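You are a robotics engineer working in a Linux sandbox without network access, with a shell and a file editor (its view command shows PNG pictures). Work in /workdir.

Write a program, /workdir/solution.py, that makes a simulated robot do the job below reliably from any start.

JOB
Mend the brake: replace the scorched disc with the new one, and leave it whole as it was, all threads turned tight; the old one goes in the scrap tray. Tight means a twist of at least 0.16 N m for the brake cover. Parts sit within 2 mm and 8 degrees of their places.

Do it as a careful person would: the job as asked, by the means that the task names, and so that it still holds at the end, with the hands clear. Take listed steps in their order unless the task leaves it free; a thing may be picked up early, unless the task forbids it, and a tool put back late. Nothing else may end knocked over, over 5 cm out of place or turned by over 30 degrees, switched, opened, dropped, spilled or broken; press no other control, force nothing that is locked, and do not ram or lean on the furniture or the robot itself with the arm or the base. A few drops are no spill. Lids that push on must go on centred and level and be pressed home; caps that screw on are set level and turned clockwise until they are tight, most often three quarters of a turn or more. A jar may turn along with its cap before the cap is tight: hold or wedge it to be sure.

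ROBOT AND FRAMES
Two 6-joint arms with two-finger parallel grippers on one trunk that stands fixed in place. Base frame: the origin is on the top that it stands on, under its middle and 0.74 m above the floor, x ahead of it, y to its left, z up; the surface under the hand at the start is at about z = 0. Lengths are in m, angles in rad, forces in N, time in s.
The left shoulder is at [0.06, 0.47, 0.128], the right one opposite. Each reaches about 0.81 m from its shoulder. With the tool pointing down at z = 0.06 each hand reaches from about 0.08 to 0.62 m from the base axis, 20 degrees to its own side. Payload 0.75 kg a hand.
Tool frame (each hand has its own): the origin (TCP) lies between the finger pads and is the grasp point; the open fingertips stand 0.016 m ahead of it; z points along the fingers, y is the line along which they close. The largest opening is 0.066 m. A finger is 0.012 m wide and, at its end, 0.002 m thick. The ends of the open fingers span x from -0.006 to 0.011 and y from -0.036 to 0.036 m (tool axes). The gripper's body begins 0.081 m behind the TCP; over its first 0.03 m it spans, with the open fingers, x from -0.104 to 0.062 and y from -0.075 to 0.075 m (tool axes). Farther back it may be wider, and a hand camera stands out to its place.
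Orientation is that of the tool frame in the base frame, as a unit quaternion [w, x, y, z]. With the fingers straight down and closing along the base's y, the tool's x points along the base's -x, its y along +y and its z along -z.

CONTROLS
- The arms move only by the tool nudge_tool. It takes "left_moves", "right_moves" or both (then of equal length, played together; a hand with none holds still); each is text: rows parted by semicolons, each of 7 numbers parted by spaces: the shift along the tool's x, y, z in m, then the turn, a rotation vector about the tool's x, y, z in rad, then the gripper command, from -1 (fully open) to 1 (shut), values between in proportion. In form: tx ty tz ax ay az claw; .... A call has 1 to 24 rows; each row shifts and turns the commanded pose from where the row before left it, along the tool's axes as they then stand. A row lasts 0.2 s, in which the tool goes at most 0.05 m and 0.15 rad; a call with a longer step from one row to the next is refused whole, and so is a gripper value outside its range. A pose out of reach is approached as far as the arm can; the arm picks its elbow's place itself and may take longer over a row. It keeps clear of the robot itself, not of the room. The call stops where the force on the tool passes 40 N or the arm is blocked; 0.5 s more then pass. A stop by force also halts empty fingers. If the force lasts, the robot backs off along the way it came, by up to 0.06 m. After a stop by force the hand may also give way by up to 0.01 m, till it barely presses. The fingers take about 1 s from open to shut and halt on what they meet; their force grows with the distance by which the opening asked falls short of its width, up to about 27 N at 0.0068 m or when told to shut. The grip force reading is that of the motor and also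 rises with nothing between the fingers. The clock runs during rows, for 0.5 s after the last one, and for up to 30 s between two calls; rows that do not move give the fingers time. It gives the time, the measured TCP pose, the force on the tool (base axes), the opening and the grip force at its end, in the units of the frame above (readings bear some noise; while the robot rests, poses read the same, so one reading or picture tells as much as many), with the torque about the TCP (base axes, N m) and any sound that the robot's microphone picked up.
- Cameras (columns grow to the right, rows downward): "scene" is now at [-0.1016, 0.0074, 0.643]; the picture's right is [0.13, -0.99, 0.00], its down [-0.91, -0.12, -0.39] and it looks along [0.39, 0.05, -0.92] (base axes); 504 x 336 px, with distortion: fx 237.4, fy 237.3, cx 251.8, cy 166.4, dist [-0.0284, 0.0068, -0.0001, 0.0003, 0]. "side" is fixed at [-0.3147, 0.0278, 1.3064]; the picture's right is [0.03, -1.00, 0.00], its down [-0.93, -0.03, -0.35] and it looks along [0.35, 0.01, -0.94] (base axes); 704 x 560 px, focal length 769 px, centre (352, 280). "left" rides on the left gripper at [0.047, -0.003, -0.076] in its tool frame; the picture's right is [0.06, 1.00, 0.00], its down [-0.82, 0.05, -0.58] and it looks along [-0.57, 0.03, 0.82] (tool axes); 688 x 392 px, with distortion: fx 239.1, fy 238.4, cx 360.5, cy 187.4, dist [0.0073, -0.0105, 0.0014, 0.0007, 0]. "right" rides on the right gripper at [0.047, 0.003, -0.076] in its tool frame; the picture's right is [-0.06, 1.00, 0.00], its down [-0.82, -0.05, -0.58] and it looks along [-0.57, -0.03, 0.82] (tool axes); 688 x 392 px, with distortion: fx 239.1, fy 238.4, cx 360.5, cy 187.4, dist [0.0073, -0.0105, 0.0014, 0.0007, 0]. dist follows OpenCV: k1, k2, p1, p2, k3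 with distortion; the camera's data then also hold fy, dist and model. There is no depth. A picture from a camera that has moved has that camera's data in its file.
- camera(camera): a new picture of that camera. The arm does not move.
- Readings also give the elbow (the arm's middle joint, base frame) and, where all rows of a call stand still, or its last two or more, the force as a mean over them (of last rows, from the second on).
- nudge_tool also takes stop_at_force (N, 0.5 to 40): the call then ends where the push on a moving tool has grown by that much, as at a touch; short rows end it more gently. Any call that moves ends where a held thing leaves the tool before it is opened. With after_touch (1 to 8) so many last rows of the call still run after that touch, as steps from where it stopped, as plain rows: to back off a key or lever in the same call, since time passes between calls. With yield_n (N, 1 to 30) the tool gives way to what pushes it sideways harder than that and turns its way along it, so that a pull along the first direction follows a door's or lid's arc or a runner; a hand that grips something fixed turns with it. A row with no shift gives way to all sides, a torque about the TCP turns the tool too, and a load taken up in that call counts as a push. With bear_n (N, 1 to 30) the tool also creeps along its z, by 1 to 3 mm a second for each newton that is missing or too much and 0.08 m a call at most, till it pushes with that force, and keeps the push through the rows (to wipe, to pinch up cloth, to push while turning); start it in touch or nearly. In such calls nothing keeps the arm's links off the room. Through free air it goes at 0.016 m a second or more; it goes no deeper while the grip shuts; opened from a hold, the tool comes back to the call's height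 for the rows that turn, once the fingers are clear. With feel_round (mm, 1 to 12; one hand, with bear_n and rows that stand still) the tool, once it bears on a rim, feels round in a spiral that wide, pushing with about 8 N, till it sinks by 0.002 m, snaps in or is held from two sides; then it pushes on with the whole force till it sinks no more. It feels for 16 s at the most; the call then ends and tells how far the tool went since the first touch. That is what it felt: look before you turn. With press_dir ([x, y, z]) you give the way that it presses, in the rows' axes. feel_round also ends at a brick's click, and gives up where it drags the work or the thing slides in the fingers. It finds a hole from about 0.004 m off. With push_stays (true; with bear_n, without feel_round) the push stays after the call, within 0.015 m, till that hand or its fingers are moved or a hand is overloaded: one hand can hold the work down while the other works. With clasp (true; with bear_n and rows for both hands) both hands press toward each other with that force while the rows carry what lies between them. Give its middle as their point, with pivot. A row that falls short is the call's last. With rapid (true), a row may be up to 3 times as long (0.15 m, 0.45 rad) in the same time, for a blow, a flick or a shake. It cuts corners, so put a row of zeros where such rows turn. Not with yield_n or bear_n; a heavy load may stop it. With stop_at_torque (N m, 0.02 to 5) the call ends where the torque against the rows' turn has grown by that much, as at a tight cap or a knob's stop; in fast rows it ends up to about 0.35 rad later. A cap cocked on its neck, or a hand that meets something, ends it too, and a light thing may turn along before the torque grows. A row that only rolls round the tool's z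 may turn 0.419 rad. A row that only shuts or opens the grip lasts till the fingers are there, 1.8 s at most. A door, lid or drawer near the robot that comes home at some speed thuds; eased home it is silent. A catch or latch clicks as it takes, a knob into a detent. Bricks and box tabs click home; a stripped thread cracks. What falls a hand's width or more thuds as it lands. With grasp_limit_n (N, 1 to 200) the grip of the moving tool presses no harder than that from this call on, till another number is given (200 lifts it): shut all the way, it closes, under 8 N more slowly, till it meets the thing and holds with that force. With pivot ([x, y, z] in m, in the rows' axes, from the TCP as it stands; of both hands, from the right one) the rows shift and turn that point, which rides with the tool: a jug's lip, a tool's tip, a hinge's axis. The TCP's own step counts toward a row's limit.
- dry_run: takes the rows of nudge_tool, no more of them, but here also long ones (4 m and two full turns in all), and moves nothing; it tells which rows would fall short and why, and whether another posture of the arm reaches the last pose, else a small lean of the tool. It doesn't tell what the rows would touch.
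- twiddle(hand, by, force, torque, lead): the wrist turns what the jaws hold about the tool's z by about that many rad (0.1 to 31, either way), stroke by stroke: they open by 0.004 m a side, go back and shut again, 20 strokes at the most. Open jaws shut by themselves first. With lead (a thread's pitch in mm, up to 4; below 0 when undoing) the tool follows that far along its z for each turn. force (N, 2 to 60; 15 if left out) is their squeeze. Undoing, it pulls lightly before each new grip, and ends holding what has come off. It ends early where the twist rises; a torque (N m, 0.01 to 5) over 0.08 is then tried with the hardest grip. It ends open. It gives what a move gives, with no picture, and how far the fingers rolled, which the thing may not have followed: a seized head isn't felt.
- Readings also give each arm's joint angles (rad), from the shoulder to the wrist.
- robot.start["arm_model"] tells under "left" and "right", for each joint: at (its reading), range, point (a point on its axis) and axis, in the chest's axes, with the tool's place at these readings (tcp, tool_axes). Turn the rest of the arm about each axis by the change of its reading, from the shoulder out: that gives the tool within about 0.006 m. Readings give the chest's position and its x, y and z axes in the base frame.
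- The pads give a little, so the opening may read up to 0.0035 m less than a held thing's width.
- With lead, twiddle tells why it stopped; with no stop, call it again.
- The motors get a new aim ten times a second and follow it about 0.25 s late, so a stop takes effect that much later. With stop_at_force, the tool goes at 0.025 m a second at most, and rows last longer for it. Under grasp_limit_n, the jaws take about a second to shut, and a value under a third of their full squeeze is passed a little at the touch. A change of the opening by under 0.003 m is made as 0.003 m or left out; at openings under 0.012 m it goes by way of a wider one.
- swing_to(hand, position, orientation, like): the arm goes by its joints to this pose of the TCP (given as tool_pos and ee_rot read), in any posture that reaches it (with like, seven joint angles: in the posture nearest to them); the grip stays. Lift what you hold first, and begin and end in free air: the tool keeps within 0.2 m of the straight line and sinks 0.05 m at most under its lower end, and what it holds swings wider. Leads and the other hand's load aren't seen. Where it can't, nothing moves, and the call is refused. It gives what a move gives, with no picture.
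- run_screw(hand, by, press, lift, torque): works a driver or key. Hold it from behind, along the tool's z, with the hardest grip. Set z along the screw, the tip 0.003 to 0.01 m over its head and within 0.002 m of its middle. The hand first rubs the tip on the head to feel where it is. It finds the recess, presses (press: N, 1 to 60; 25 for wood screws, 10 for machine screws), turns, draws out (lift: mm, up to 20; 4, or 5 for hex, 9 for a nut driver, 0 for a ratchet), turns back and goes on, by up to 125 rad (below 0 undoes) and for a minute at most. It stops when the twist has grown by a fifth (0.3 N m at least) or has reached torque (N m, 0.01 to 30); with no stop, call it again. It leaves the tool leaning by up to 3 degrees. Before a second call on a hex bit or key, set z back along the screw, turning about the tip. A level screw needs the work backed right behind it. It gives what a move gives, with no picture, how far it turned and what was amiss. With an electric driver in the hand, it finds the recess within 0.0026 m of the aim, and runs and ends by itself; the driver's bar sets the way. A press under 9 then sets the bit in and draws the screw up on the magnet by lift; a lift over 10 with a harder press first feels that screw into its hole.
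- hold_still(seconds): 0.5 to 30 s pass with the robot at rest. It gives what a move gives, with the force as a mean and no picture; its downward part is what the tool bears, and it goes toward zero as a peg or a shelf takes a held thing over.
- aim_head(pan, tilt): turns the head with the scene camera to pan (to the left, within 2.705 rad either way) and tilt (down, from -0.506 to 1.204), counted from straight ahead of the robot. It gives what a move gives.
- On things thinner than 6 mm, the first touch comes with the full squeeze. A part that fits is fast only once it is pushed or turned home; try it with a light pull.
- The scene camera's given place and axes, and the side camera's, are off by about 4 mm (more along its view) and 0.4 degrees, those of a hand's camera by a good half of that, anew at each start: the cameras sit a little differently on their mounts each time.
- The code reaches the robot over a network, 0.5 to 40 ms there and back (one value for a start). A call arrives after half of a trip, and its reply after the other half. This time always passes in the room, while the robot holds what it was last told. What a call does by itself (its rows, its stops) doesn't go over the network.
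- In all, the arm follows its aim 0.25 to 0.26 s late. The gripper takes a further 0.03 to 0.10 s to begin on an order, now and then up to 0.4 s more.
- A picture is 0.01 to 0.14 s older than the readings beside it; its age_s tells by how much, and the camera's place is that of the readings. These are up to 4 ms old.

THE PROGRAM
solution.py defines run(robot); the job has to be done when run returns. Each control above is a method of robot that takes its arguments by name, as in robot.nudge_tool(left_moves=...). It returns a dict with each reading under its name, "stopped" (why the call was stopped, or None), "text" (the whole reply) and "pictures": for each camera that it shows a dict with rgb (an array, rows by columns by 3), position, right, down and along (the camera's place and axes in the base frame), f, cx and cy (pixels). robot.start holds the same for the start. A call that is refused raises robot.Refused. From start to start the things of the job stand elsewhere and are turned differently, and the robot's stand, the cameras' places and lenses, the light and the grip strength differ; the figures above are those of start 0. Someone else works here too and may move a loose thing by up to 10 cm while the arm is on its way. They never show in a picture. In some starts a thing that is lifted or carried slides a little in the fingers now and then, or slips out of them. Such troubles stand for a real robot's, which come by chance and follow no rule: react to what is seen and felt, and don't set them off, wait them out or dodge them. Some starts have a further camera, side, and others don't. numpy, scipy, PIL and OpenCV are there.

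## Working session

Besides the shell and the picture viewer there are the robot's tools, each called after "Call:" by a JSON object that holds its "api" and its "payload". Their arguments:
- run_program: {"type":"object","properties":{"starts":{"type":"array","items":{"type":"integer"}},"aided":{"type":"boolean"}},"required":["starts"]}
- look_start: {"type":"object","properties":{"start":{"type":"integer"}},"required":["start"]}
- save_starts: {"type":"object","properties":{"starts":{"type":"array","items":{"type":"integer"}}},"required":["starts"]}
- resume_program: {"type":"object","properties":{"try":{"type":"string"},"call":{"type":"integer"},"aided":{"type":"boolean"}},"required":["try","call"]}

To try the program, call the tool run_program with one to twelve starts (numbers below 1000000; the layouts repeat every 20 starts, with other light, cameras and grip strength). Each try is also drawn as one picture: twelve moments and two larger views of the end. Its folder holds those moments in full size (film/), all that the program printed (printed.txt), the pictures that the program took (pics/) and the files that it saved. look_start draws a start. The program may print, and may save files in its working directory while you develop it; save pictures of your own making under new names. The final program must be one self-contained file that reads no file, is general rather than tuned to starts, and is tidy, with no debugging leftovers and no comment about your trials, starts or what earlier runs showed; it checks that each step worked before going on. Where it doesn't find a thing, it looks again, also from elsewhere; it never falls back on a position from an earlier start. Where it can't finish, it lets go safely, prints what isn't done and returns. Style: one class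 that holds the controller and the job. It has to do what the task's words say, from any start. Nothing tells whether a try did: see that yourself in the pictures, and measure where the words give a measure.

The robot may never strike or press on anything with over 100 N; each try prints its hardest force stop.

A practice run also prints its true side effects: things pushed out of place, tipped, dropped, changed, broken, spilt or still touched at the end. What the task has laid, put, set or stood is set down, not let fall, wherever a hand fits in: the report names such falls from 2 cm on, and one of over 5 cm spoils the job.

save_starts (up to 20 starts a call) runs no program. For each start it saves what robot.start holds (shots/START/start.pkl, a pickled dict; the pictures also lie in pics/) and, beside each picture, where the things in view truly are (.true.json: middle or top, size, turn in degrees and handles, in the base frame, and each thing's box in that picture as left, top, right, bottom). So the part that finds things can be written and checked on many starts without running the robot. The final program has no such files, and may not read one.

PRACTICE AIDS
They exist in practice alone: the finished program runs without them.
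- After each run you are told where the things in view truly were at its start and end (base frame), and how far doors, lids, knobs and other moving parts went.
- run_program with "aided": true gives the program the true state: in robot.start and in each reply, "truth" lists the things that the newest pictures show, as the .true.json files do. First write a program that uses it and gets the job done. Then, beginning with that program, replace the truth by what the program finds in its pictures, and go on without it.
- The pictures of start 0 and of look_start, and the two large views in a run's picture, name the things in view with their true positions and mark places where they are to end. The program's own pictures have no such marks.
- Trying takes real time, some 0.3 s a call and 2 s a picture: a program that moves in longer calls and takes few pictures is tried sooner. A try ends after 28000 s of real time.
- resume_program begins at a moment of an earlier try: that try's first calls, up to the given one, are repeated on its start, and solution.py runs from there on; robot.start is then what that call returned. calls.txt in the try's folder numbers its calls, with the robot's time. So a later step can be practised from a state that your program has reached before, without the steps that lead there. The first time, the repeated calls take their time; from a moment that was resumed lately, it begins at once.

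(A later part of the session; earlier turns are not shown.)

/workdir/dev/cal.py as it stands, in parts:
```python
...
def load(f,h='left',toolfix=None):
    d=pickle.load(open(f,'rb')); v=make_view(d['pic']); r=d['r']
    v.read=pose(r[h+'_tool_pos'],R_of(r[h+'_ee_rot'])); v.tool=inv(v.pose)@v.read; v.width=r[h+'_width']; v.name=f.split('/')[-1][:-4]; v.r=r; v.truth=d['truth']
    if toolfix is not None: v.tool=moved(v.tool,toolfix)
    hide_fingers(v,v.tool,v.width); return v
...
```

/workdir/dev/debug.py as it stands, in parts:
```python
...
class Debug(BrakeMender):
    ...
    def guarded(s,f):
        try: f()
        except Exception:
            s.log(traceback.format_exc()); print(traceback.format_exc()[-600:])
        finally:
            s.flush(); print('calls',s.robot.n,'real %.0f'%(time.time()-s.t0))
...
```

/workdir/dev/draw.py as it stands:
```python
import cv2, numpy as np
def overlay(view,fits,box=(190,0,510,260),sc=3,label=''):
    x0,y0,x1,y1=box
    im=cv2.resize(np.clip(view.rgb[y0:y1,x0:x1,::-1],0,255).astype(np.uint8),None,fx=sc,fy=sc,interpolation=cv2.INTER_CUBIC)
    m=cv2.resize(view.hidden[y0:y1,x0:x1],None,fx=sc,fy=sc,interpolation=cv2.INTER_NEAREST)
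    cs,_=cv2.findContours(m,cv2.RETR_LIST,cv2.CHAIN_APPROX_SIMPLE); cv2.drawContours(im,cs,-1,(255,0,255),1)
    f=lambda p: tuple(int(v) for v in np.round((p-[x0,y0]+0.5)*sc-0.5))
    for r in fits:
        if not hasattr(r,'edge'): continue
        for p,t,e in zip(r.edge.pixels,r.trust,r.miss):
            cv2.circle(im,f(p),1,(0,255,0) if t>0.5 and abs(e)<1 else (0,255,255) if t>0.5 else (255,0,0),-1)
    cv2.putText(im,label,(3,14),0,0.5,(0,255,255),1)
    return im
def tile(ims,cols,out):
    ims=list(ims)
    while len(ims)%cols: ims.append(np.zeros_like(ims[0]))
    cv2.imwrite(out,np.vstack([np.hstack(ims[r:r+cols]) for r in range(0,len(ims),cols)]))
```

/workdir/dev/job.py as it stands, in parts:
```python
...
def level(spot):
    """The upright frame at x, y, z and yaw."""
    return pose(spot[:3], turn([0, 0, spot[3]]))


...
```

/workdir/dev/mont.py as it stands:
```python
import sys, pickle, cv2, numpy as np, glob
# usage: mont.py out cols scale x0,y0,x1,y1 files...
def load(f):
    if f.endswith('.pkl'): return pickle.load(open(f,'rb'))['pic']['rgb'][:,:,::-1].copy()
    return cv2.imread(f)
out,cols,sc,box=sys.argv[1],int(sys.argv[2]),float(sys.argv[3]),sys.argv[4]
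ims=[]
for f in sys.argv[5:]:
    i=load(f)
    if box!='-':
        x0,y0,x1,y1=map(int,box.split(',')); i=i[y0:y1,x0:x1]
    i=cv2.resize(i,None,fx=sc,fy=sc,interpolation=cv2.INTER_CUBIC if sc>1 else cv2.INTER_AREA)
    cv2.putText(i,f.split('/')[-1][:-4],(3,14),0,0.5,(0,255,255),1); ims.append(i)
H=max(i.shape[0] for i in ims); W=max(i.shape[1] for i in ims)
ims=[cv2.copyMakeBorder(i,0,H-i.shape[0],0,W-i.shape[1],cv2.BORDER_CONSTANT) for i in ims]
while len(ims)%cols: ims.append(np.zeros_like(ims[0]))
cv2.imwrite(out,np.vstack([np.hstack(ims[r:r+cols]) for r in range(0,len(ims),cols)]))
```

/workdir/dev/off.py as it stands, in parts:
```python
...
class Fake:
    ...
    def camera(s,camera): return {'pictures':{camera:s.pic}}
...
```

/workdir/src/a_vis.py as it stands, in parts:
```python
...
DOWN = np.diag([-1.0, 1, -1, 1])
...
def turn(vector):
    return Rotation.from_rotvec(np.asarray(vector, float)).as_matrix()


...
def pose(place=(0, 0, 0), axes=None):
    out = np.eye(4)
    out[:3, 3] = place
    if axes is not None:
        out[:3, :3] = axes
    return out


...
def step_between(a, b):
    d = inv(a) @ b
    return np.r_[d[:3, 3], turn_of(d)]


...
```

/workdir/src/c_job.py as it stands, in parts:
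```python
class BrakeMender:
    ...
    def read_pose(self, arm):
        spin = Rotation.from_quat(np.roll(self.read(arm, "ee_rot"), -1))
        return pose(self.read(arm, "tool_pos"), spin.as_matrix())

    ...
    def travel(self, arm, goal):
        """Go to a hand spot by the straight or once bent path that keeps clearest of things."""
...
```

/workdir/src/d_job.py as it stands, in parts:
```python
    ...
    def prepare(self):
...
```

Call:
{"api": "run_program", "payload": {"starts": [31,32,33,34,35,36,37,38,39,40,41,42]}}

```text
start 31: the program ran to its end; ended at 465 s after 390 calls; force stops 0; side effects: none; picture: runs/020_start31/film.png
truly, at the start (base frame, m): disc middle [0.198, 0.188, 0.011], turned 125.0 degrees; brake cover middle [0.255, 0.02, 0.086], turned -90.0 degrees; brake tray top [0.145, -0.199, 0.004], turned -56.0 degrees; brake leaflet middle [0.497, 0.003, 0.133], turned -87.0 degrees; scrap tray middle [0.145, -0.199, 0.014], turned -56.0 degrees
truly, at the end (base frame, m): disc middle [0.255, 0.02, 0.072], turned -180.0 degrees; brake cover middle [0.255, 0.02, 0.086], turned 35.0 degrees; scorched disc middle [0.145, -0.199, 0.015], turned -56.0 degrees; brake tray top [0.145, -0.199, 0.004], turned -56.0 degrees; scrap tray middle [0.145, -0.199, 0.014], turned -56.0 degrees
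Setback: the magnet left the fingers
The brake is mended.

start 32: the program ran to its end; ended at 398 s after 332 calls; force stops 0; side effects: none; picture: runs/020_start32/film.png
truly, at the start (base frame, m): disc middle [0.132, 0.186, 0.011], turned -137.0 degrees; brake cover middle [0.155, 0.07, 0.086], turned -90.0 degrees; brake tray top [0.123, -0.126, 0.004], turned -106.0 degrees; brake leaflet middle [0.404, 0.147, 0.133], turned -84.0 degrees
truly, at the end (base frame, m): disc middle [0.155, 0.07, 0.072], turned 180.0 degrees; brake cover middle [0.155, 0.07, 0.086], turned 67.0 degrees; scorched disc middle [0.123, -0.124, 0.015], turned -110.0 degrees; brake tray top [0.124, -0.124, 0.004], turned -106.0 degrees; scrap tray middle [0.124, -0.124, 0.014], turned -106.0 degrees; brake leaflet middle [0.404, 0.147, 0.133], turned -84.0 degrees
The brake is mended.

start 33: the program ran to its end; ended at 431 s after 362 calls; force stops 0; side effects: none; picture: runs/020_start33/film.png
truly, at the start (base frame, m): disc middle [0.143, 0.278, 0.011], turned 13.0 degrees; brake cover middle [0.155, 0.07, 0.086], turned -90.0 degrees; brake tray top [0.142, -0.149, 0.004], turned -72.0 degrees; brake leaflet middle [0.334, -0.06, 0.133], turned -93.0 degrees; scrap tray middle [0.142, -0.149, 0.014], turned -72.0 degrees
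truly, at the end (base frame, m): disc middle [0.155, 0.07, 0.072], turned 90.0 degrees; brake cover middle [0.155, 0.07, 0.086], turned 59.0 degrees; scorched disc middle [0.141, -0.147, 0.015], turned -69.0 degrees; brake tray top [0.143, -0.147, 0.004], turned -72.0 degrees; scrap tray middle [0.143, -0.147, 0.014], turned -72.0 degrees; brake leaflet middle [0.334, -0.06, 0.133], turned -93.0 degrees
Setback: the new disc left the fingers
The brake is mended.

start 34: the program ran to its end; ended at 442 s after 370 calls; force stops 0; side effects: none; picture: runs/020_start34/film.png
truly, at the start (base frame, m): disc middle [0.055, 0.13, 0.011], turned 29.0 degrees; brake cover middle [0.255, 0.02, 0.086], turned -90.0 degrees; brake tray top [0.258, -0.172, 0.004], turned -101.0 degrees; scrap tray middle [0.258, -0.172, 0.014], turned -101.0 degrees; brake leaflet middle [0.454, 0.02, 0.133], turned -91.0 degrees
truly, at the end (base frame, m): disc middle [0.255, 0.02, 0.072], turned 0.0 degrees; brake cover middle [0.255, 0.02, 0.086], turned 59.0 degrees; scorched disc middle [0.257, -0.172, 0.015], turned -101.0 degrees; brake tray top [0.258, -0.172, 0.004], turned -101.0 degrees; scrap tray middle [0.258, -0.172, 0.014], turned -101.0 degrees; brake leaflet middle [0.454, 0.02, 0.133], turned -91.0 degrees
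The brake is mended.

start 35: the program ran to its end; ended at 448 s after 372 calls; force stops 0; side effects: none; picture: runs/020_start35/film.png
truly, at the start (base frame, m): disc middle [0.208, 0.104, 0.011], turned 47.0 degrees; brake cover middle [0.155, -0.08, 0.086], turned -90.0 degrees; brake tray top [0.08, -0.239, 0.004], turned -104.0 degrees; brake leaflet middle [0.415, -0.189, 0.133], turned -94.0 degrees; scrap tray middle [0.08, -0.239, 0.014], turned -104.0 degrees
truly, at the end (base frame, m): disc middle [0.155, -0.08, 0.072], turned -1.0 degrees; brake cover middle [0.155, -0.08, 0.086], turned -92.0 degrees; scorched disc middle [0.077, -0.239, 0.015], turned -101.0 degrees; brake tray top [0.08, -0.238, 0.004], turned -104.0 degrees; scrap tray middle [0.08, -0.238, 0.014], turned -104.0 degrees; brake leaflet middle [0.415, -0.189, 0.133], turned -94.0 degrees
The brake is mended.

start 36: the program ran to its end; ended at 666 s after 684 calls; force stops 0; side effects: none; picture: runs/020_start36/film.png
truly, at the start (base frame, m): disc middle [0.098, 0.108, 0.011], turned -1.0 degrees; brake cover middle [0.155, -0.03, 0.086], turned -90.0 degrees; brake tray top [0.116, -0.238, 0.004], turned -103.0 degrees; brake leaflet middle [0.357, 0.079, 0.133], turned -95.0 degrees; scrap tray middle [0.116, -0.238, 0.014], turned -103.0 degrees
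truly, at the end (base frame, m): disc middle [0.155, -0.03, 0.072], turned 0.0 degrees; brake magnet middle [-0.002, -0.09, 0.014], turned -87.0 degrees; brake cover middle [0.277, -0.238, 0.032], turned -113.0 degrees; scorched disc middle [0.115, -0.236, 0.015], turned -101.0 degrees; brake tray top [0.116, -0.238, 0.004], turned -103.0 degrees; scrap tray middle [0.116, -0.238, 0.014], turned -103.0 degrees; brake leaflet middle [0.357, 0.079, 0.133], turned -95.0 degrees
Setback: the fingers missed the magnet
Setback: the fingers missed the magnet
Setback: the fingers missed the magnet
Setback: the fingers missed the magnet
Setback: the fingers missed the magnet
Setback: the fingers missed the magnet
Setback: the fingers missed the magnet
Setback: the fingers missed the magnet
Setback: the fingers missed the magnet
Setback: the fingers missed the magnet
Setback: the fingers missed the magnet
Setback: the fingers missed the magnet
Setback: the fingers missed the magnet
Setback: the fingers missed the magnet
Not done: the magnet isn't in the brake; the cover isn't in the brake; the cover isn't tight

start 37: the program ran to its end; ended at 413 s after 338 calls; force stops 0; side effects: none; picture: runs/020_start37/film.png
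truly, at the start (base frame, m): disc middle [0.176, 0.256, 0.011], turned 15.0 degrees; brake cover middle [0.155, 0.07, 0.086], turned -90.0 degrees; brake tray top [0.147, -0.135, 0.004], turned -117.0 degrees; brake leaflet middle [0.391, -0.007, 0.133], turned -88.0 degrees
truly, at the end (base frame, m): disc middle [0.155, 0.07, 0.072], turned 0.0 degrees; brake cover middle [0.155, 0.07, 0.086], turned 49.0 degrees; scorched disc middle [0.146, -0.135, 0.015], turned -118.0 degrees; brake tray top [0.147, -0.135, 0.004], turned -117.0 degrees; scrap tray middle [0.147, -0.135, 0.014], turned -117.0 degrees; brake leaflet middle [0.391, -0.007, 0.133], turned -88.0 degrees
The brake is mended.

start 38: the program ran to its end; ended at 444 s after 366 calls; force stops 0; side effects: none; picture: runs/020_start38/film.png
truly, at the start (base frame, m): disc middle [0.218, 0.202, 0.011], turned 42.0 degrees; brake cover middle [0.205, 0.02, 0.086], turned -90.0 degrees; brake tray top [0.288, -0.233, 0.004], turned -92.0 degrees; brake leaflet middle [0.426, 0.088, 0.133], turned -86.0 degrees; scrap tray middle [0.288, -0.233, 0.014], turned -92.0 degrees
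truly, at the end (base frame, m): disc middle [0.205, 0.02, 0.072], turned 0.0 degrees; brake cover middle [0.205, 0.02, 0.086], turned 65.0 degrees; scorched disc middle [0.289, -0.233, 0.015], turned -88.0 degrees; brake tray top [0.288, -0.233, 0.004], turned -92.0 degrees; scrap tray middle [0.288, -0.233, 0.014], turned -92.0 degrees; brake leaflet middle [0.426, 0.088, 0.133], turned -86.0 degrees
The brake is mended.

start 39: the program ran to its end; ended at 435 s after 353 calls; force stops 0; side effects: none; picture: runs/020_start39/film.png
truly, at the start (base frame, m): disc middle [0.16, 0.22, 0.011], turned 170.0 degrees; brake cover middle [0.205, 0.02, 0.086], turned -90.0 degrees; brake tray top [0.063, -0.174, 0.004], turned -99.0 degrees; brake leaflet middle [0.43, 0.124, 0.133], turned -77.0 degrees; scrap tray middle [0.063, -0.174, 0.014], turned -99.0 degrees
truly, at the end (base frame, m): disc middle [0.205, 0.02, 0.072], turned -180.0 degrees; brake cover middle [0.205, 0.02, 0.086], turned 37.0 degrees; scorched disc middle [0.062, -0.172, 0.015], turned -102.0 degrees; brake tray top [0.063, -0.174, 0.004], turned -99.0 degrees; scrap tray middle [0.063, -0.174, 0.014], turned -99.0 degrees; brake leaflet middle [0.43, 0.124, 0.133], turned -77.0 degrees
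The brake is mended.

start 40: the program ran to its end; ended at 432 s after 368 calls; force stops 0; side effects: none; picture: runs/020_start40/film.png
truly, at the start (base frame, m): disc middle [0.059, 0.17, 0.011], turned 77.0 degrees; brake cover middle [0.205, 0.07, 0.086], turned -90.0 degrees; brake tray top [0.136, -0.147, 0.004], turned -106.0 degrees; brake leaflet middle [0.486, 0.053, 0.133], turned -101.0 degrees; scrap tray middle [0.136, -0.147, 0.014], turned -106.0 degrees
truly, at the end (base frame, m): disc middle [0.205, 0.07, 0.072], turned 90.0 degrees; brake cover middle [0.205, 0.07, 0.086], turned 49.0 degrees; scorched disc middle [0.136, -0.147, 0.015], turned -109.0 degrees; brake tray top [0.136, -0.147, 0.004], turned -106.0 degrees; scrap tray middle [0.136, -0.147, 0.014], turned -106.0 degrees; brake leaflet middle [0.486, 0.053, 0.133], turned -101.0 degrees
The brake is mended.

start 41: the program ran to its end; ended at 441 s after 362 calls; force stops 0; side effects: none; picture: runs/020_start41/film.png
truly, at the start (base frame, m): disc middle [0.293, 0.144, 0.011], turned 61.0 degrees; brake cover middle [0.255, 0.02, 0.086], turned -90.0 degrees; brake tray top [0.158, -0.181, 0.004], turned -115.0 degrees; brake leaflet middle [0.518, 0.121, 0.133], turned -84.0 degrees; scrap tray middle [0.158, -0.181, 0.014], turned -115.0 degrees
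truly, at the end (base frame, m): disc middle [0.255, 0.02, 0.072], turned 0.0 degrees; brake cover middle [0.255, 0.02, 0.086], turned 32.0 degrees; scorched disc middle [0.157, -0.18, 0.015], turned -113.0 degrees; brake tray top [0.158, -0.181, 0.004], turned -115.0 degrees; scrap tray middle [0.158, -0.181, 0.014], turned -115.0 degrees; brake leaflet middle [0.518, 0.121, 0.133], turned -84.0 degrees
The brake is mended.

start 42: the program ran to its end; ended at 433 s after 364 calls; force stops 0; side effects: none; picture: runs/020_start42/film.png
truly, at the start (base frame, m): disc middle [0.146, 0.113, 0.011], turned -116.0 degrees; brake cover middle [0.255, 0.02, 0.086], turned -90.0 degrees; brake tray top [0.17, -0.147, 0.004], turned -91.0 degrees; brake leaflet middle [0.43, 0.125, 0.133], turned -83.0 degrees; scrap tray middle [0.17, -0.147, 0.014], turned -91.0 degrees
truly, at the end (base frame, m): disc middle [0.255, 0.02, 0.072], turned -90.0 degrees; brake cover middle [0.255, 0.02, 0.086], turned 58.0 degrees; scorched disc middle [0.168, -0.149, 0.015], turned -93.0 degrees; brake tray top [0.17, -0.147, 0.004], turned -91.0 degrees; scrap tray middle [0.17, -0.147, 0.014], turned -91.0 degrees; brake leaflet middle [0.43, 0.125, 0.133], turned -83.0 degrees
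The brake is mended.
```

View /workdir/runs/020_start36/film.png

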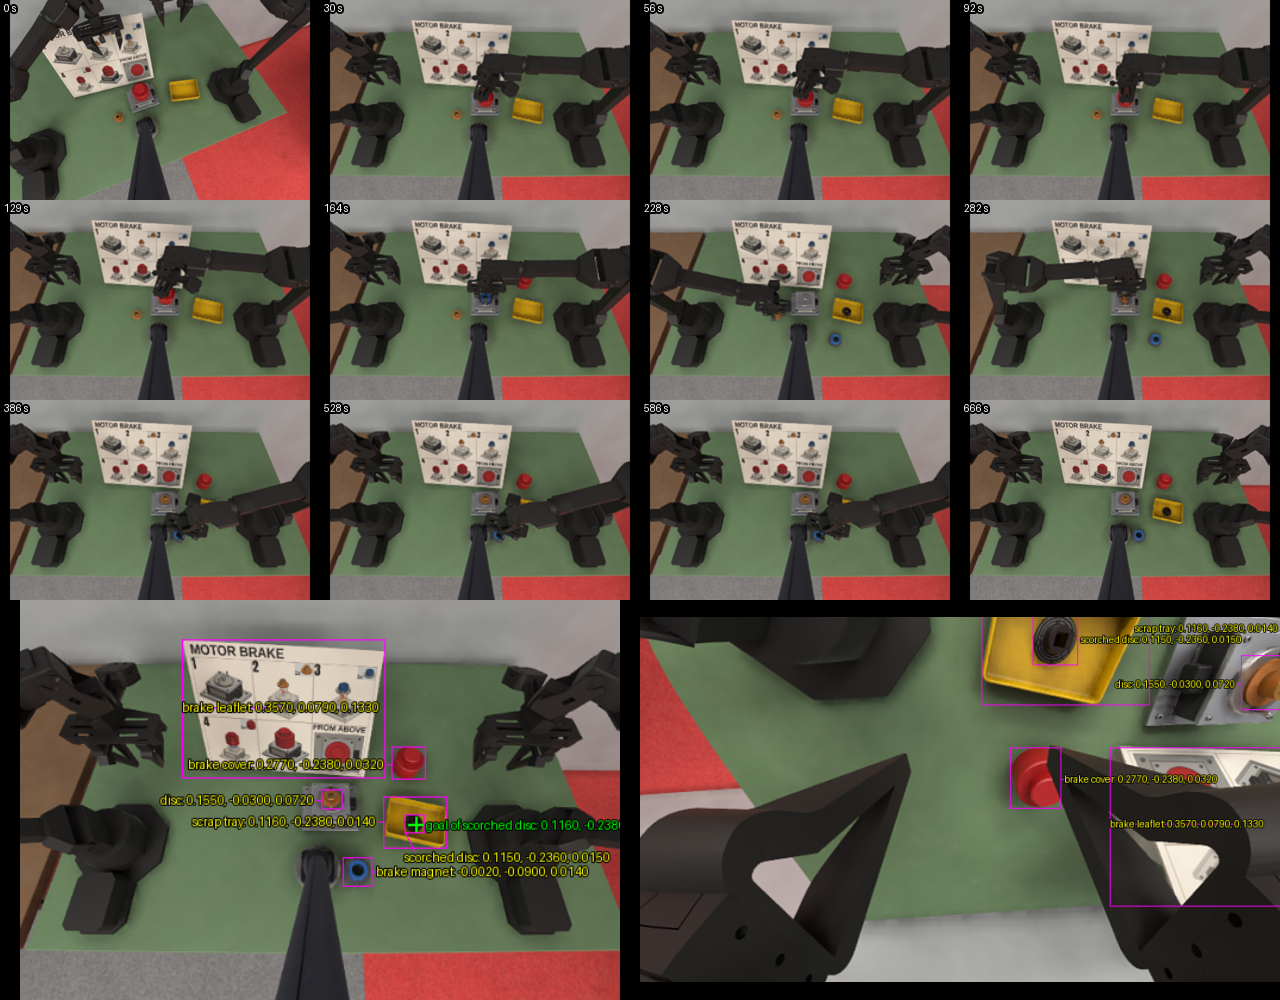

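```bash
cd /workdir && cp solution.py dev/fallback_020.py; sed -n 195,260p runs/020_start36/calls.txt | cut -c1-220; ls runs/020_start36/pics | head -80 | tr '\n' ' '
```

```text
195 241.4 s nudge_tool
196 242.3 s nudge_tool
197 243.2 s nudge_tool
198 244.2 s nudge_tool
199 245.1 s nudge_tool
200 246.5 s nudge_tool
201 247.4 s nudge_tool
202 247.4 s camera
203 249.4 s nudge_tool
204 250.4 s nudge_tool
205 251.6 s nudge_tool
206 252.5 s nudge_tool
207 253.4 s nudge_tool
208 254.6 s nudge_tool
209 255.7 s nudge_tool
210 256.7 s nudge_tool
211 257.6 s nudge_tool
212 258.5 s nudge_tool
213 258.6 s camera
214 260.3 s nudge_tool
215 261.2 s nudge_tool
216 261.2 s camera
217 262.9 s nudge_tool
218 263.8 s nudge_tool
219 264.8 s nudge_tool
220 264.8 s camera
221 265.9 s nudge_tool
222 267.0 s nudge_tool
223 268.0 s nudge_tool
224 268.9 s nudge_tool
225 269.8 s nudge_tool
226 270.8 s nudge_tool
227 271.7 s nudge_tool
228 271.7 s camera
229 273.7 s nudge_tool
230 274.6 s nudge_tool
231 275.6 s nudge_tool
232 276.7 s nudge_tool
233 277.7 s nudge_tool
234 278.6 s nudge_tool
235 279.8 s nudge_tool
236 280.7 s nudge_tool
237 281.6 s nudge_tool
238 282.6 s nudge_tool
239 282.6 s camera
240 284.1 s nudge_tool
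241 285.0 s nudge_tool
242 286.0 s nudge_tool
243 286.0 s camera
244 287.1 s nudge_tool
245 288.0 s nudge_tool
246 289.0 s nudge_tool
247 289.9 s nudge_tool
248 290.9 s nudge_tool
249 291.8 s nudge_tool
250 291.8 s camera
251 294.0 s nudge_tool
252 294.9 s nudge_tool
253 296.2 s nudge_tool
254 297.2 s nudge_tool
255 297.2 s camera
256 300.9 s nudge_tool
257 301.8 s nudge_tool
258 302.7 s nudge_tool
259 305.5 s nudge_tool
260 305.5 s camera
000_left.json 000_left.png 000_right.json 000_right.png 000_scene.json 000_scene.png 000_side.json 000_side.png 002_left.json 002_left.png 005_right.json 005_right.png 007_scene.json 007_scene.png 011_right.json 011_right.png 013_right.json 013_right.png 035_right.json 035_right.png 037_right.json 037_right.png 056_right.json 056_right.png 058_right.json 058_right.png 079_right.json 079_right.png 081_right.json 081_right.png 100_right.json 100_right.png 102_right.json 102_right.png 120_right.json 120_right.png 125_right.json 125_right.png 136_right.json 136_right.png 141_right.json 141_right.png 143_right.json 143_right.png 153_right.json 153_right.png 156_right.json 156_right.png 167_right.json 167_right.png 172_right.json 172_right.png 174_right.json 174_right.png 187_right.json 187_right.png 191_right.json 191_right.png 193_right.json 193_right.png 206_right.json 206_right.png 210_left.json 210_left.png 213_left.json 213_left.png 219_left.json 219_left.png 222_left.json 222_left.png 234_left.json 234_left.png 246_left.json 246_left.png 249_left.json 249_left.png 253_left.json 253_left.png 262_left.json 262_left.png 
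```

```bash
cd /workdir && cat > dev/sol_job.py <<'EOF'
import sys; sys.path.insert(0,'/workdir/dev')
from debug import *
import job; job.SETBACKS=4
def run(robot):
    d=Debug(robot); d.guarded(d.mend)
EOF
cp dev/sol_job.py solution.py
```

```text
(no output)
```

Call:
{"api": "run_program", "payload": {"starts": [36], "aided": true}}

```text
start 36: the program ran to its end; ended at 430 s after 344 calls; force stops 0; side effects: none; picture: runs/021_start36/film.png
truly, at the start (base frame, m): disc middle [0.098, 0.108, 0.011], turned -1.0 degrees; brake cover middle [0.155, -0.03, 0.086], turned -90.0 degrees; brake tray top [0.116, -0.238, 0.004], turned -103.0 degrees; brake leaflet middle [0.357, 0.079, 0.133], turned -95.0 degrees; scrap tray middle [0.116, -0.238, 0.014], turned -103.0 degrees
truly, at the end (base frame, m): disc middle [0.155, -0.03, 0.072], turned 0.0 degrees; brake cover middle [0.155, -0.03, 0.086], turned -100.0 degrees; scorched disc middle [0.115, -0.238, 0.015], turned -101.0 degrees; brake tray top [0.116, -0.238, 0.004], turned -103.0 degrees; scrap tray middle [0.116, -0.238, 0.014], turned -103.0 degrees; brake leaflet middle [0.357, 0.079, 0.133], turned -95.0 degrees
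The brake is mended.
calls 344 real 292
```

```bash
cd /workdir; ls runs/020_start36/pics/*.png | sed 's/.*\///' | sed -n 38,75p | tr '\n' ' '; P=runs/020_start36/pics; python3 - <<'EOF'
import json,glob
for f in sorted(glob.glob('/workdir/runs/020_start36/pics/*_right.json')):
    n=int(f.split('/')[-1][:3])
    if 150<n<175 or 255<n<345:
        d=json.load(open(f)); print(n,[round(x,3) for x in d['position']],[round(x,2) for x in d['along']])
EOF
```

```text
249_left.png 253_left.png 262_left.png 274_left.png 278_left.png 285_left.png 291_left.png 296_right.png 299_right.png 302_right.png 314_right.png 334_right.png 345_right.png 365_right.png 377_right.png 397_right.png 408_right.png 428_right.png 439_right.png 459_right.png 470_right.png 490_right.png 501_right.png 521_right.png 532_right.png 552_right.png 563_right.png 583_right.png 594_right.png 614_right.png 625_right.png 645_right.png 656_right.png 675_right.png 687_right.png 706_right.png 717_right.png 153 [0.102, -0.023, 0.19] [0.63, -0.02, -0.77]
156 [-0.073, -0.156, 0.132] [0.64, 0.0, -0.77]
167 [-0.074, -0.158, 0.123] [0.62, -0.01, -0.79]
172 [0.1, -0.02, 0.19] [0.63, -0.02, -0.78]
174 [0.101, -0.021, 0.176] [0.63, -0.01, -0.77]
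296 [-0.074, -0.157, 0.144] [0.64, -0.02, -0.77]
299 [-0.065, -0.12, 0.151] [0.62, 0.04, -0.78]
302 [-0.056, -0.078, 0.152] [0.59, -0.17, -0.79]
314 [-0.055, -0.077, 0.152] [0.59, -0.16, -0.79]
334 [-0.052, -0.07, 0.155] [0.59, -0.17, -0.79]
```

```bash
cd /workdir && P=runs/020_start36/pics; python3 dev/mont.py v/m.png 3 0.7 - $P/167_right.png $P/296_right.png $P/299_right.png $P/302_right.png $P/314_right.png $P/334_right.png; sed -n 260,300p runs/020_start36/calls.txt | tr '\n' ';'
```

```text
260 305.5 s camera;261 306.8 s nudge_tool;262 307.9 s nudge_tool;263 308.0 s camera;264 309.7 s nudge_tool;265 311.1 s nudge_tool;266 311.1 s camera;267 312.0 s nudge_tool;268 312.8 s nudge_tool;269 313.5 s nudge_tool;270 314.2 s nudge_tool;271 315.0 s nudge_tool;272 315.7 s nudge_tool;273 316.5 s nudge_tool;274 317.2 s nudge_tool;275 317.9 s nudge_tool;276 318.7 s nudge_tool;277 318.7 s camera;278 319.6 s nudge_tool;279 320.3 s nudge_tool;280 321.1 s nudge_tool;281 321.8 s nudge_tool;282 322.6 s nudge_tool;283 323.3 s nudge_tool;284 324.0 s nudge_tool;285 324.8 s nudge_tool;286 325.5 s nudge_tool;287 326.3 s nudge_tool;288 327.8 s nudge_tool;289 329.3 s nudge_tool;290 330.3 s nudge_tool;291 331.2 s nudge_tool;292 332.4 s nudge_tool;293 333.1 s nudge_tool;294 334.6 s nudge_tool;295 336.1 s nudge_tool;296 336.1 s camera;297 337.1 s nudge_tool;298 337.8 s nudge_tool;299 338.6 s nudge_tool;300 339.3 s nudge_tool;
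```

View /workdir/v/m.png

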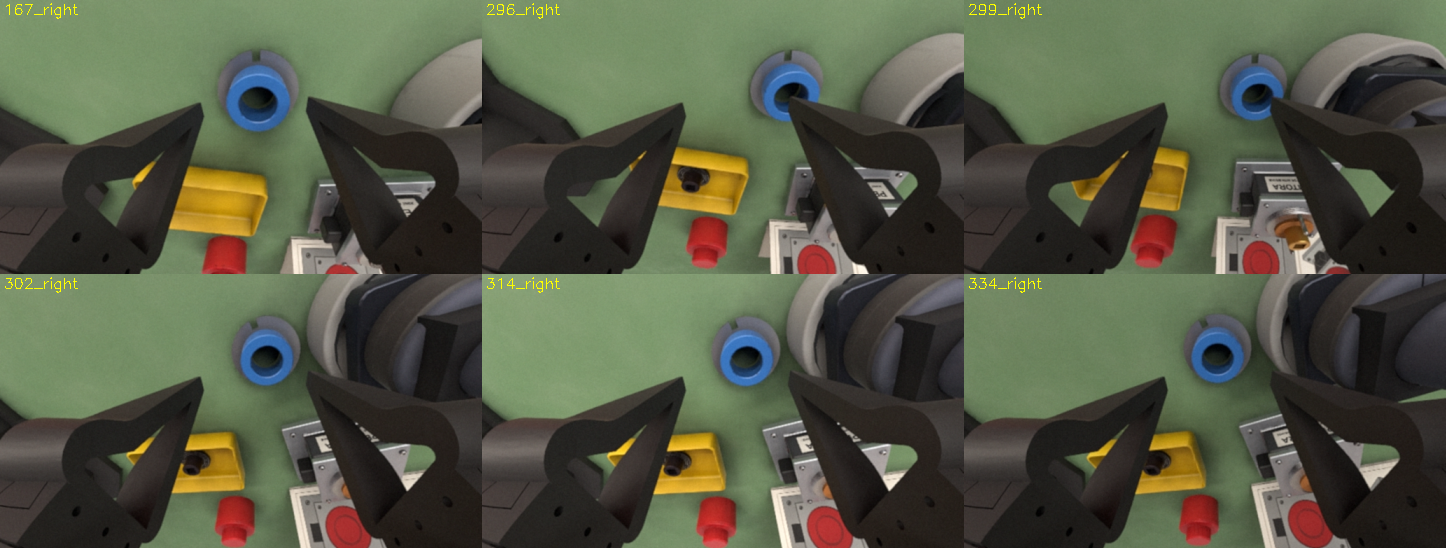

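```bash
cd /workdir && python3 - <<'EOF'
import re,glob
for d in sorted(glob.glob('runs/01[69]_*')+glob.glob('runs/021_*')):
    last={}; out=[]
    for l in open(d+'/log.txt'):
        m=re.match(r'\s*(\d+)\s+fit (magnet|cover|new disc|tray) .*T\((-?\d+) (-?\d+) (-?\d+)',l)
        if m:
            n,name,x,y,z=m.groups(); p=(int(x),int(y),int(z))
            q=last.get(name)
            if q and q[2]==p[2] and p[2]<40 and abs(q[0]-p[0])+abs(q[1]-p[1])>8: out.append((n,name,q,p))
            last[name]=p
        m=re.search(r'== (close_on|let_go) \w+ ?(.*) t=',l)
        if m: last={k:v for k,v in last.items() if k=='tray'} if m.group(1)=='close_on' and False else last
    if out: print(d,out)
EOF
grep -n "dry_run" -r dev/*.py | head; ls runs | head -30 | tr '\n' ' '
```

```text
runs/016_start11 [('254', 'cover', (307, 184, 32), (361, 264, 32))]
runs/016_start17 [('212', 'magnet', (279, 320, 14), (339, 302, 14)), ('214', 'magnet', (339, 302, 14), (359, 296, 14))]
runs/016_start7 [('237', 'magnet', (301, 353, 14), (304, 375, 14))]
runs/019_start28 [('162', 'new disc', (192, 183, 11), (196, 171, 11))]
runs/019_start29 [('214', 'magnet', (115, 219, 14), (141, 195, 14)), ('230', 'magnet', (141, 195, 14), (182, 160, 14)), ('277', 'cover', (256, 198, 32), (275, 179, 32))]
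002_start0 003_start0 004_start0 005_start0 006_start0 007_start0 007_start13 008_start0 009_start0 010_start0 011_start0 012_start0 012_start1 012_start2 012_start3 012_start4 012_start5 012_start6 012_start7 012_start8 012_start9 013_start10 013_start11 013_start12 013_start13 013_start14 013_start15 013_start16 013_start17 013_start18 
```

```bash
cd /workdir && cat > solution.py <<'EOF'
import sys; sys.path.insert(0,'/workdir/dev')
from debug import *
def run(robot):
    d=Debug(robot); d.prepare()
    arm=d.arms[1]
    def dry(T):
        st=step_between(d.read_pose(arm),T)
        return robot.dry_run(right_moves=' '.join('%.5f'%v for v in (*st,-1)))
    d.travel(arm,[0.0,-0.2,0.15,0])
    t=time.time()
    r=dry(level([0,-0.09,0.027,0])@DOWN); print({k:v for k,v in r.items() if k!='pictures'}, time.time()-t)
    r=dry(level([0,-0.2,0.027,0])@DOWN); print(r['text'], time.time()-t)
    r=dry(level([0,-0.2,0.027,0])@DOWN@pose(axes=turn([0,1.0,0]))); print(r['text'])
    r=dry(level([0,-0.2,0.027,np.pi/2])@DOWN@pose(axes=turn([0,-1.0,0]))); print(r['text'])
    r=dry(level([0,-0.2,0.027,np.pi/2])@DOWN@pose(axes=turn([0,1.0,0]))); print(r['text'])
    print(robot.start['arm_model']['right'])
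    for p,t in ((0,1.204),(1.2,1.204),(-1.2,1.204)):
        robot.aim_head(pan=p,tilt=t); robot.camera(camera='scene')
    d.travel(arm,[0.0,-0.2,0.2,-np.pi/2]); robot.camera(camera='right')
    d.travel(arm,[0.0,-0.22,0.15,np.pi/2]); robot.camera(camera='right')
EOF
```

```text
(no output)
```

Call:
{"api": "run_program", "payload": {"starts": [36], "aided": true}}

```text
start 36: the program ran to its end; ended at 31 s after 24 calls; force stops 0; side effects: none; picture: runs/022_start36/film.png
truly, at the start (base frame, m): disc middle [0.098, 0.108, 0.011], turned -1.0 degrees; brake cover middle [0.155, -0.03, 0.086], turned -90.0 degrees; brake tray top [0.116, -0.238, 0.004], turned -103.0 degrees; brake leaflet middle [0.357, 0.079, 0.133], turned -95.0 degrees; scrap tray middle [0.116, -0.238, 0.014], turned -103.0 degrees
truly, at the end (base frame, m): disc middle [0.098, 0.108, 0.011], turned -1.0 degrees; brake cover middle [0.155, -0.03, 0.086], turned -90.0 degrees; brake tray top [0.116, -0.238, 0.004], turned -103.0 degrees; scrap tray middle [0.116, -0.238, 0.014], turned -103.0 degrees; brake leaflet middle [0.357, 0.079, 0.133], turned -95.0 degrees
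{'stopped': None, 'text': "right hand would fall short: row 1 (row 1: the arm would meet the robot's body; short by 0.019 m and 0.0 rad; no clear posture reaches the last pose from here)", 'right hand would fall short': "row 1 (row 1: the arm would meet the robot's body; short by 0.019 m and 0.0 rad; no clear posture reaches the last pose from here)", 'truth': [{'name': 'disc', 'centre': [0.098, 0.108, 0.011], 'size': [0.046, 0.046, 0.021], 'yaw': -1.0, 'tilt': 0, 'foot_top_z': [0.0, 0.021]}, {'name': 'brake cover', 'centre': [0.155, -0.03, 0.086], 'size': [0.074, 0.074, 0.064], 'yaw': -90.0, 'tilt': 0, 'foot_top_z': [0.054, 0.118]}, {'name': 'brake tray', 'top': [0.116, -0.238, 0.004], 'size': [0.134, 0.094], 'yaw': -103.0}, {'name': 'scrap tray', 'centre': [0.116, -0.238, 0.014], 'size': [0.14, 0.1, 0.028], 'yaw': -103.0, 'tilt': 0, 'foot_top_z': [0.0, 0.028]}, {'name': 'brake leaflet', 'centre': [0.357, 0.079, 0.133], 'size': [0.42, 0.193, 0.265], 'yaw': -95.0, 'tilt': 0, 'foot_top_z': [0.0, 0.265]}]} 0.2634553909301758
every row is in reach 0.3347771167755127
every row is in reach
every row is in reach
right hand would fall short: row 1 (row 1: the arm would meet the robot's body; short by 0.025 m and 0.367 rad; no clear posture reaches the last pose from here; it does with the tool turned by [0.0, -0.297, 0.436] rad about the base axes)
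{'at': [0.85731, -0.01745, 0.0, 1.37672, -0.00017, 1.8031, 0.85329], 'range': [[-3.05433, 3.05433], [-1.81514, 1.22173], [0.0, 0.0], [0.03491, 3.10669], [-3.05433, 3.05433], [-1.8326, 2.19911], [-3.05433, 3.05433]], 'point': [[0.06, -0.47, -0.048], [0.06, -0.47, 0.0], [0.06, -0.47, 0.0], [0.0955, -0.4289, 0.301], [0.2235, -0.2811, 0.343], [0.2875, -0.2072, 0.364], [0.2861, -0.2088, 0.2593]], 'axis': [[0.0, 0.0, 1.0], [-0.7561, 0.6545, 0.0], [0.0, 0.0, 0.0], [-0.7561, 0.6545, 0.0], [0.6399, 0.7392, 0.21], [-0.7561, 0.6545, -0.0002], [-0.0134, -0.0159, -0.9998]], 'slides': [False, False, False, False, False, False, False], 'tcp': [0.2849, -0.2103, 0.1643], 'tool_axes': [[-0.9999, -0.003, 0.0127], [-0.0032, 0.9999, -0.0158], [-0.0126, -0.0159, -0.9998]]}
```

```bash
cd /workdir && P=runs/022_start36/pics; ls $P | grep png | tr '\n' ' '; python3 dev/mont.py v/m.png 3 1 - $(ls $P/0[1-9]*.png) $P/000_side.png
```

```text
000_left.png 000_right.png 000_scene.png 000_side.png 002_left.png 005_right.png 007_scene.png 016_scene.png 018_scene.png 020_scene.png 023_right.png 027_right.png 
```

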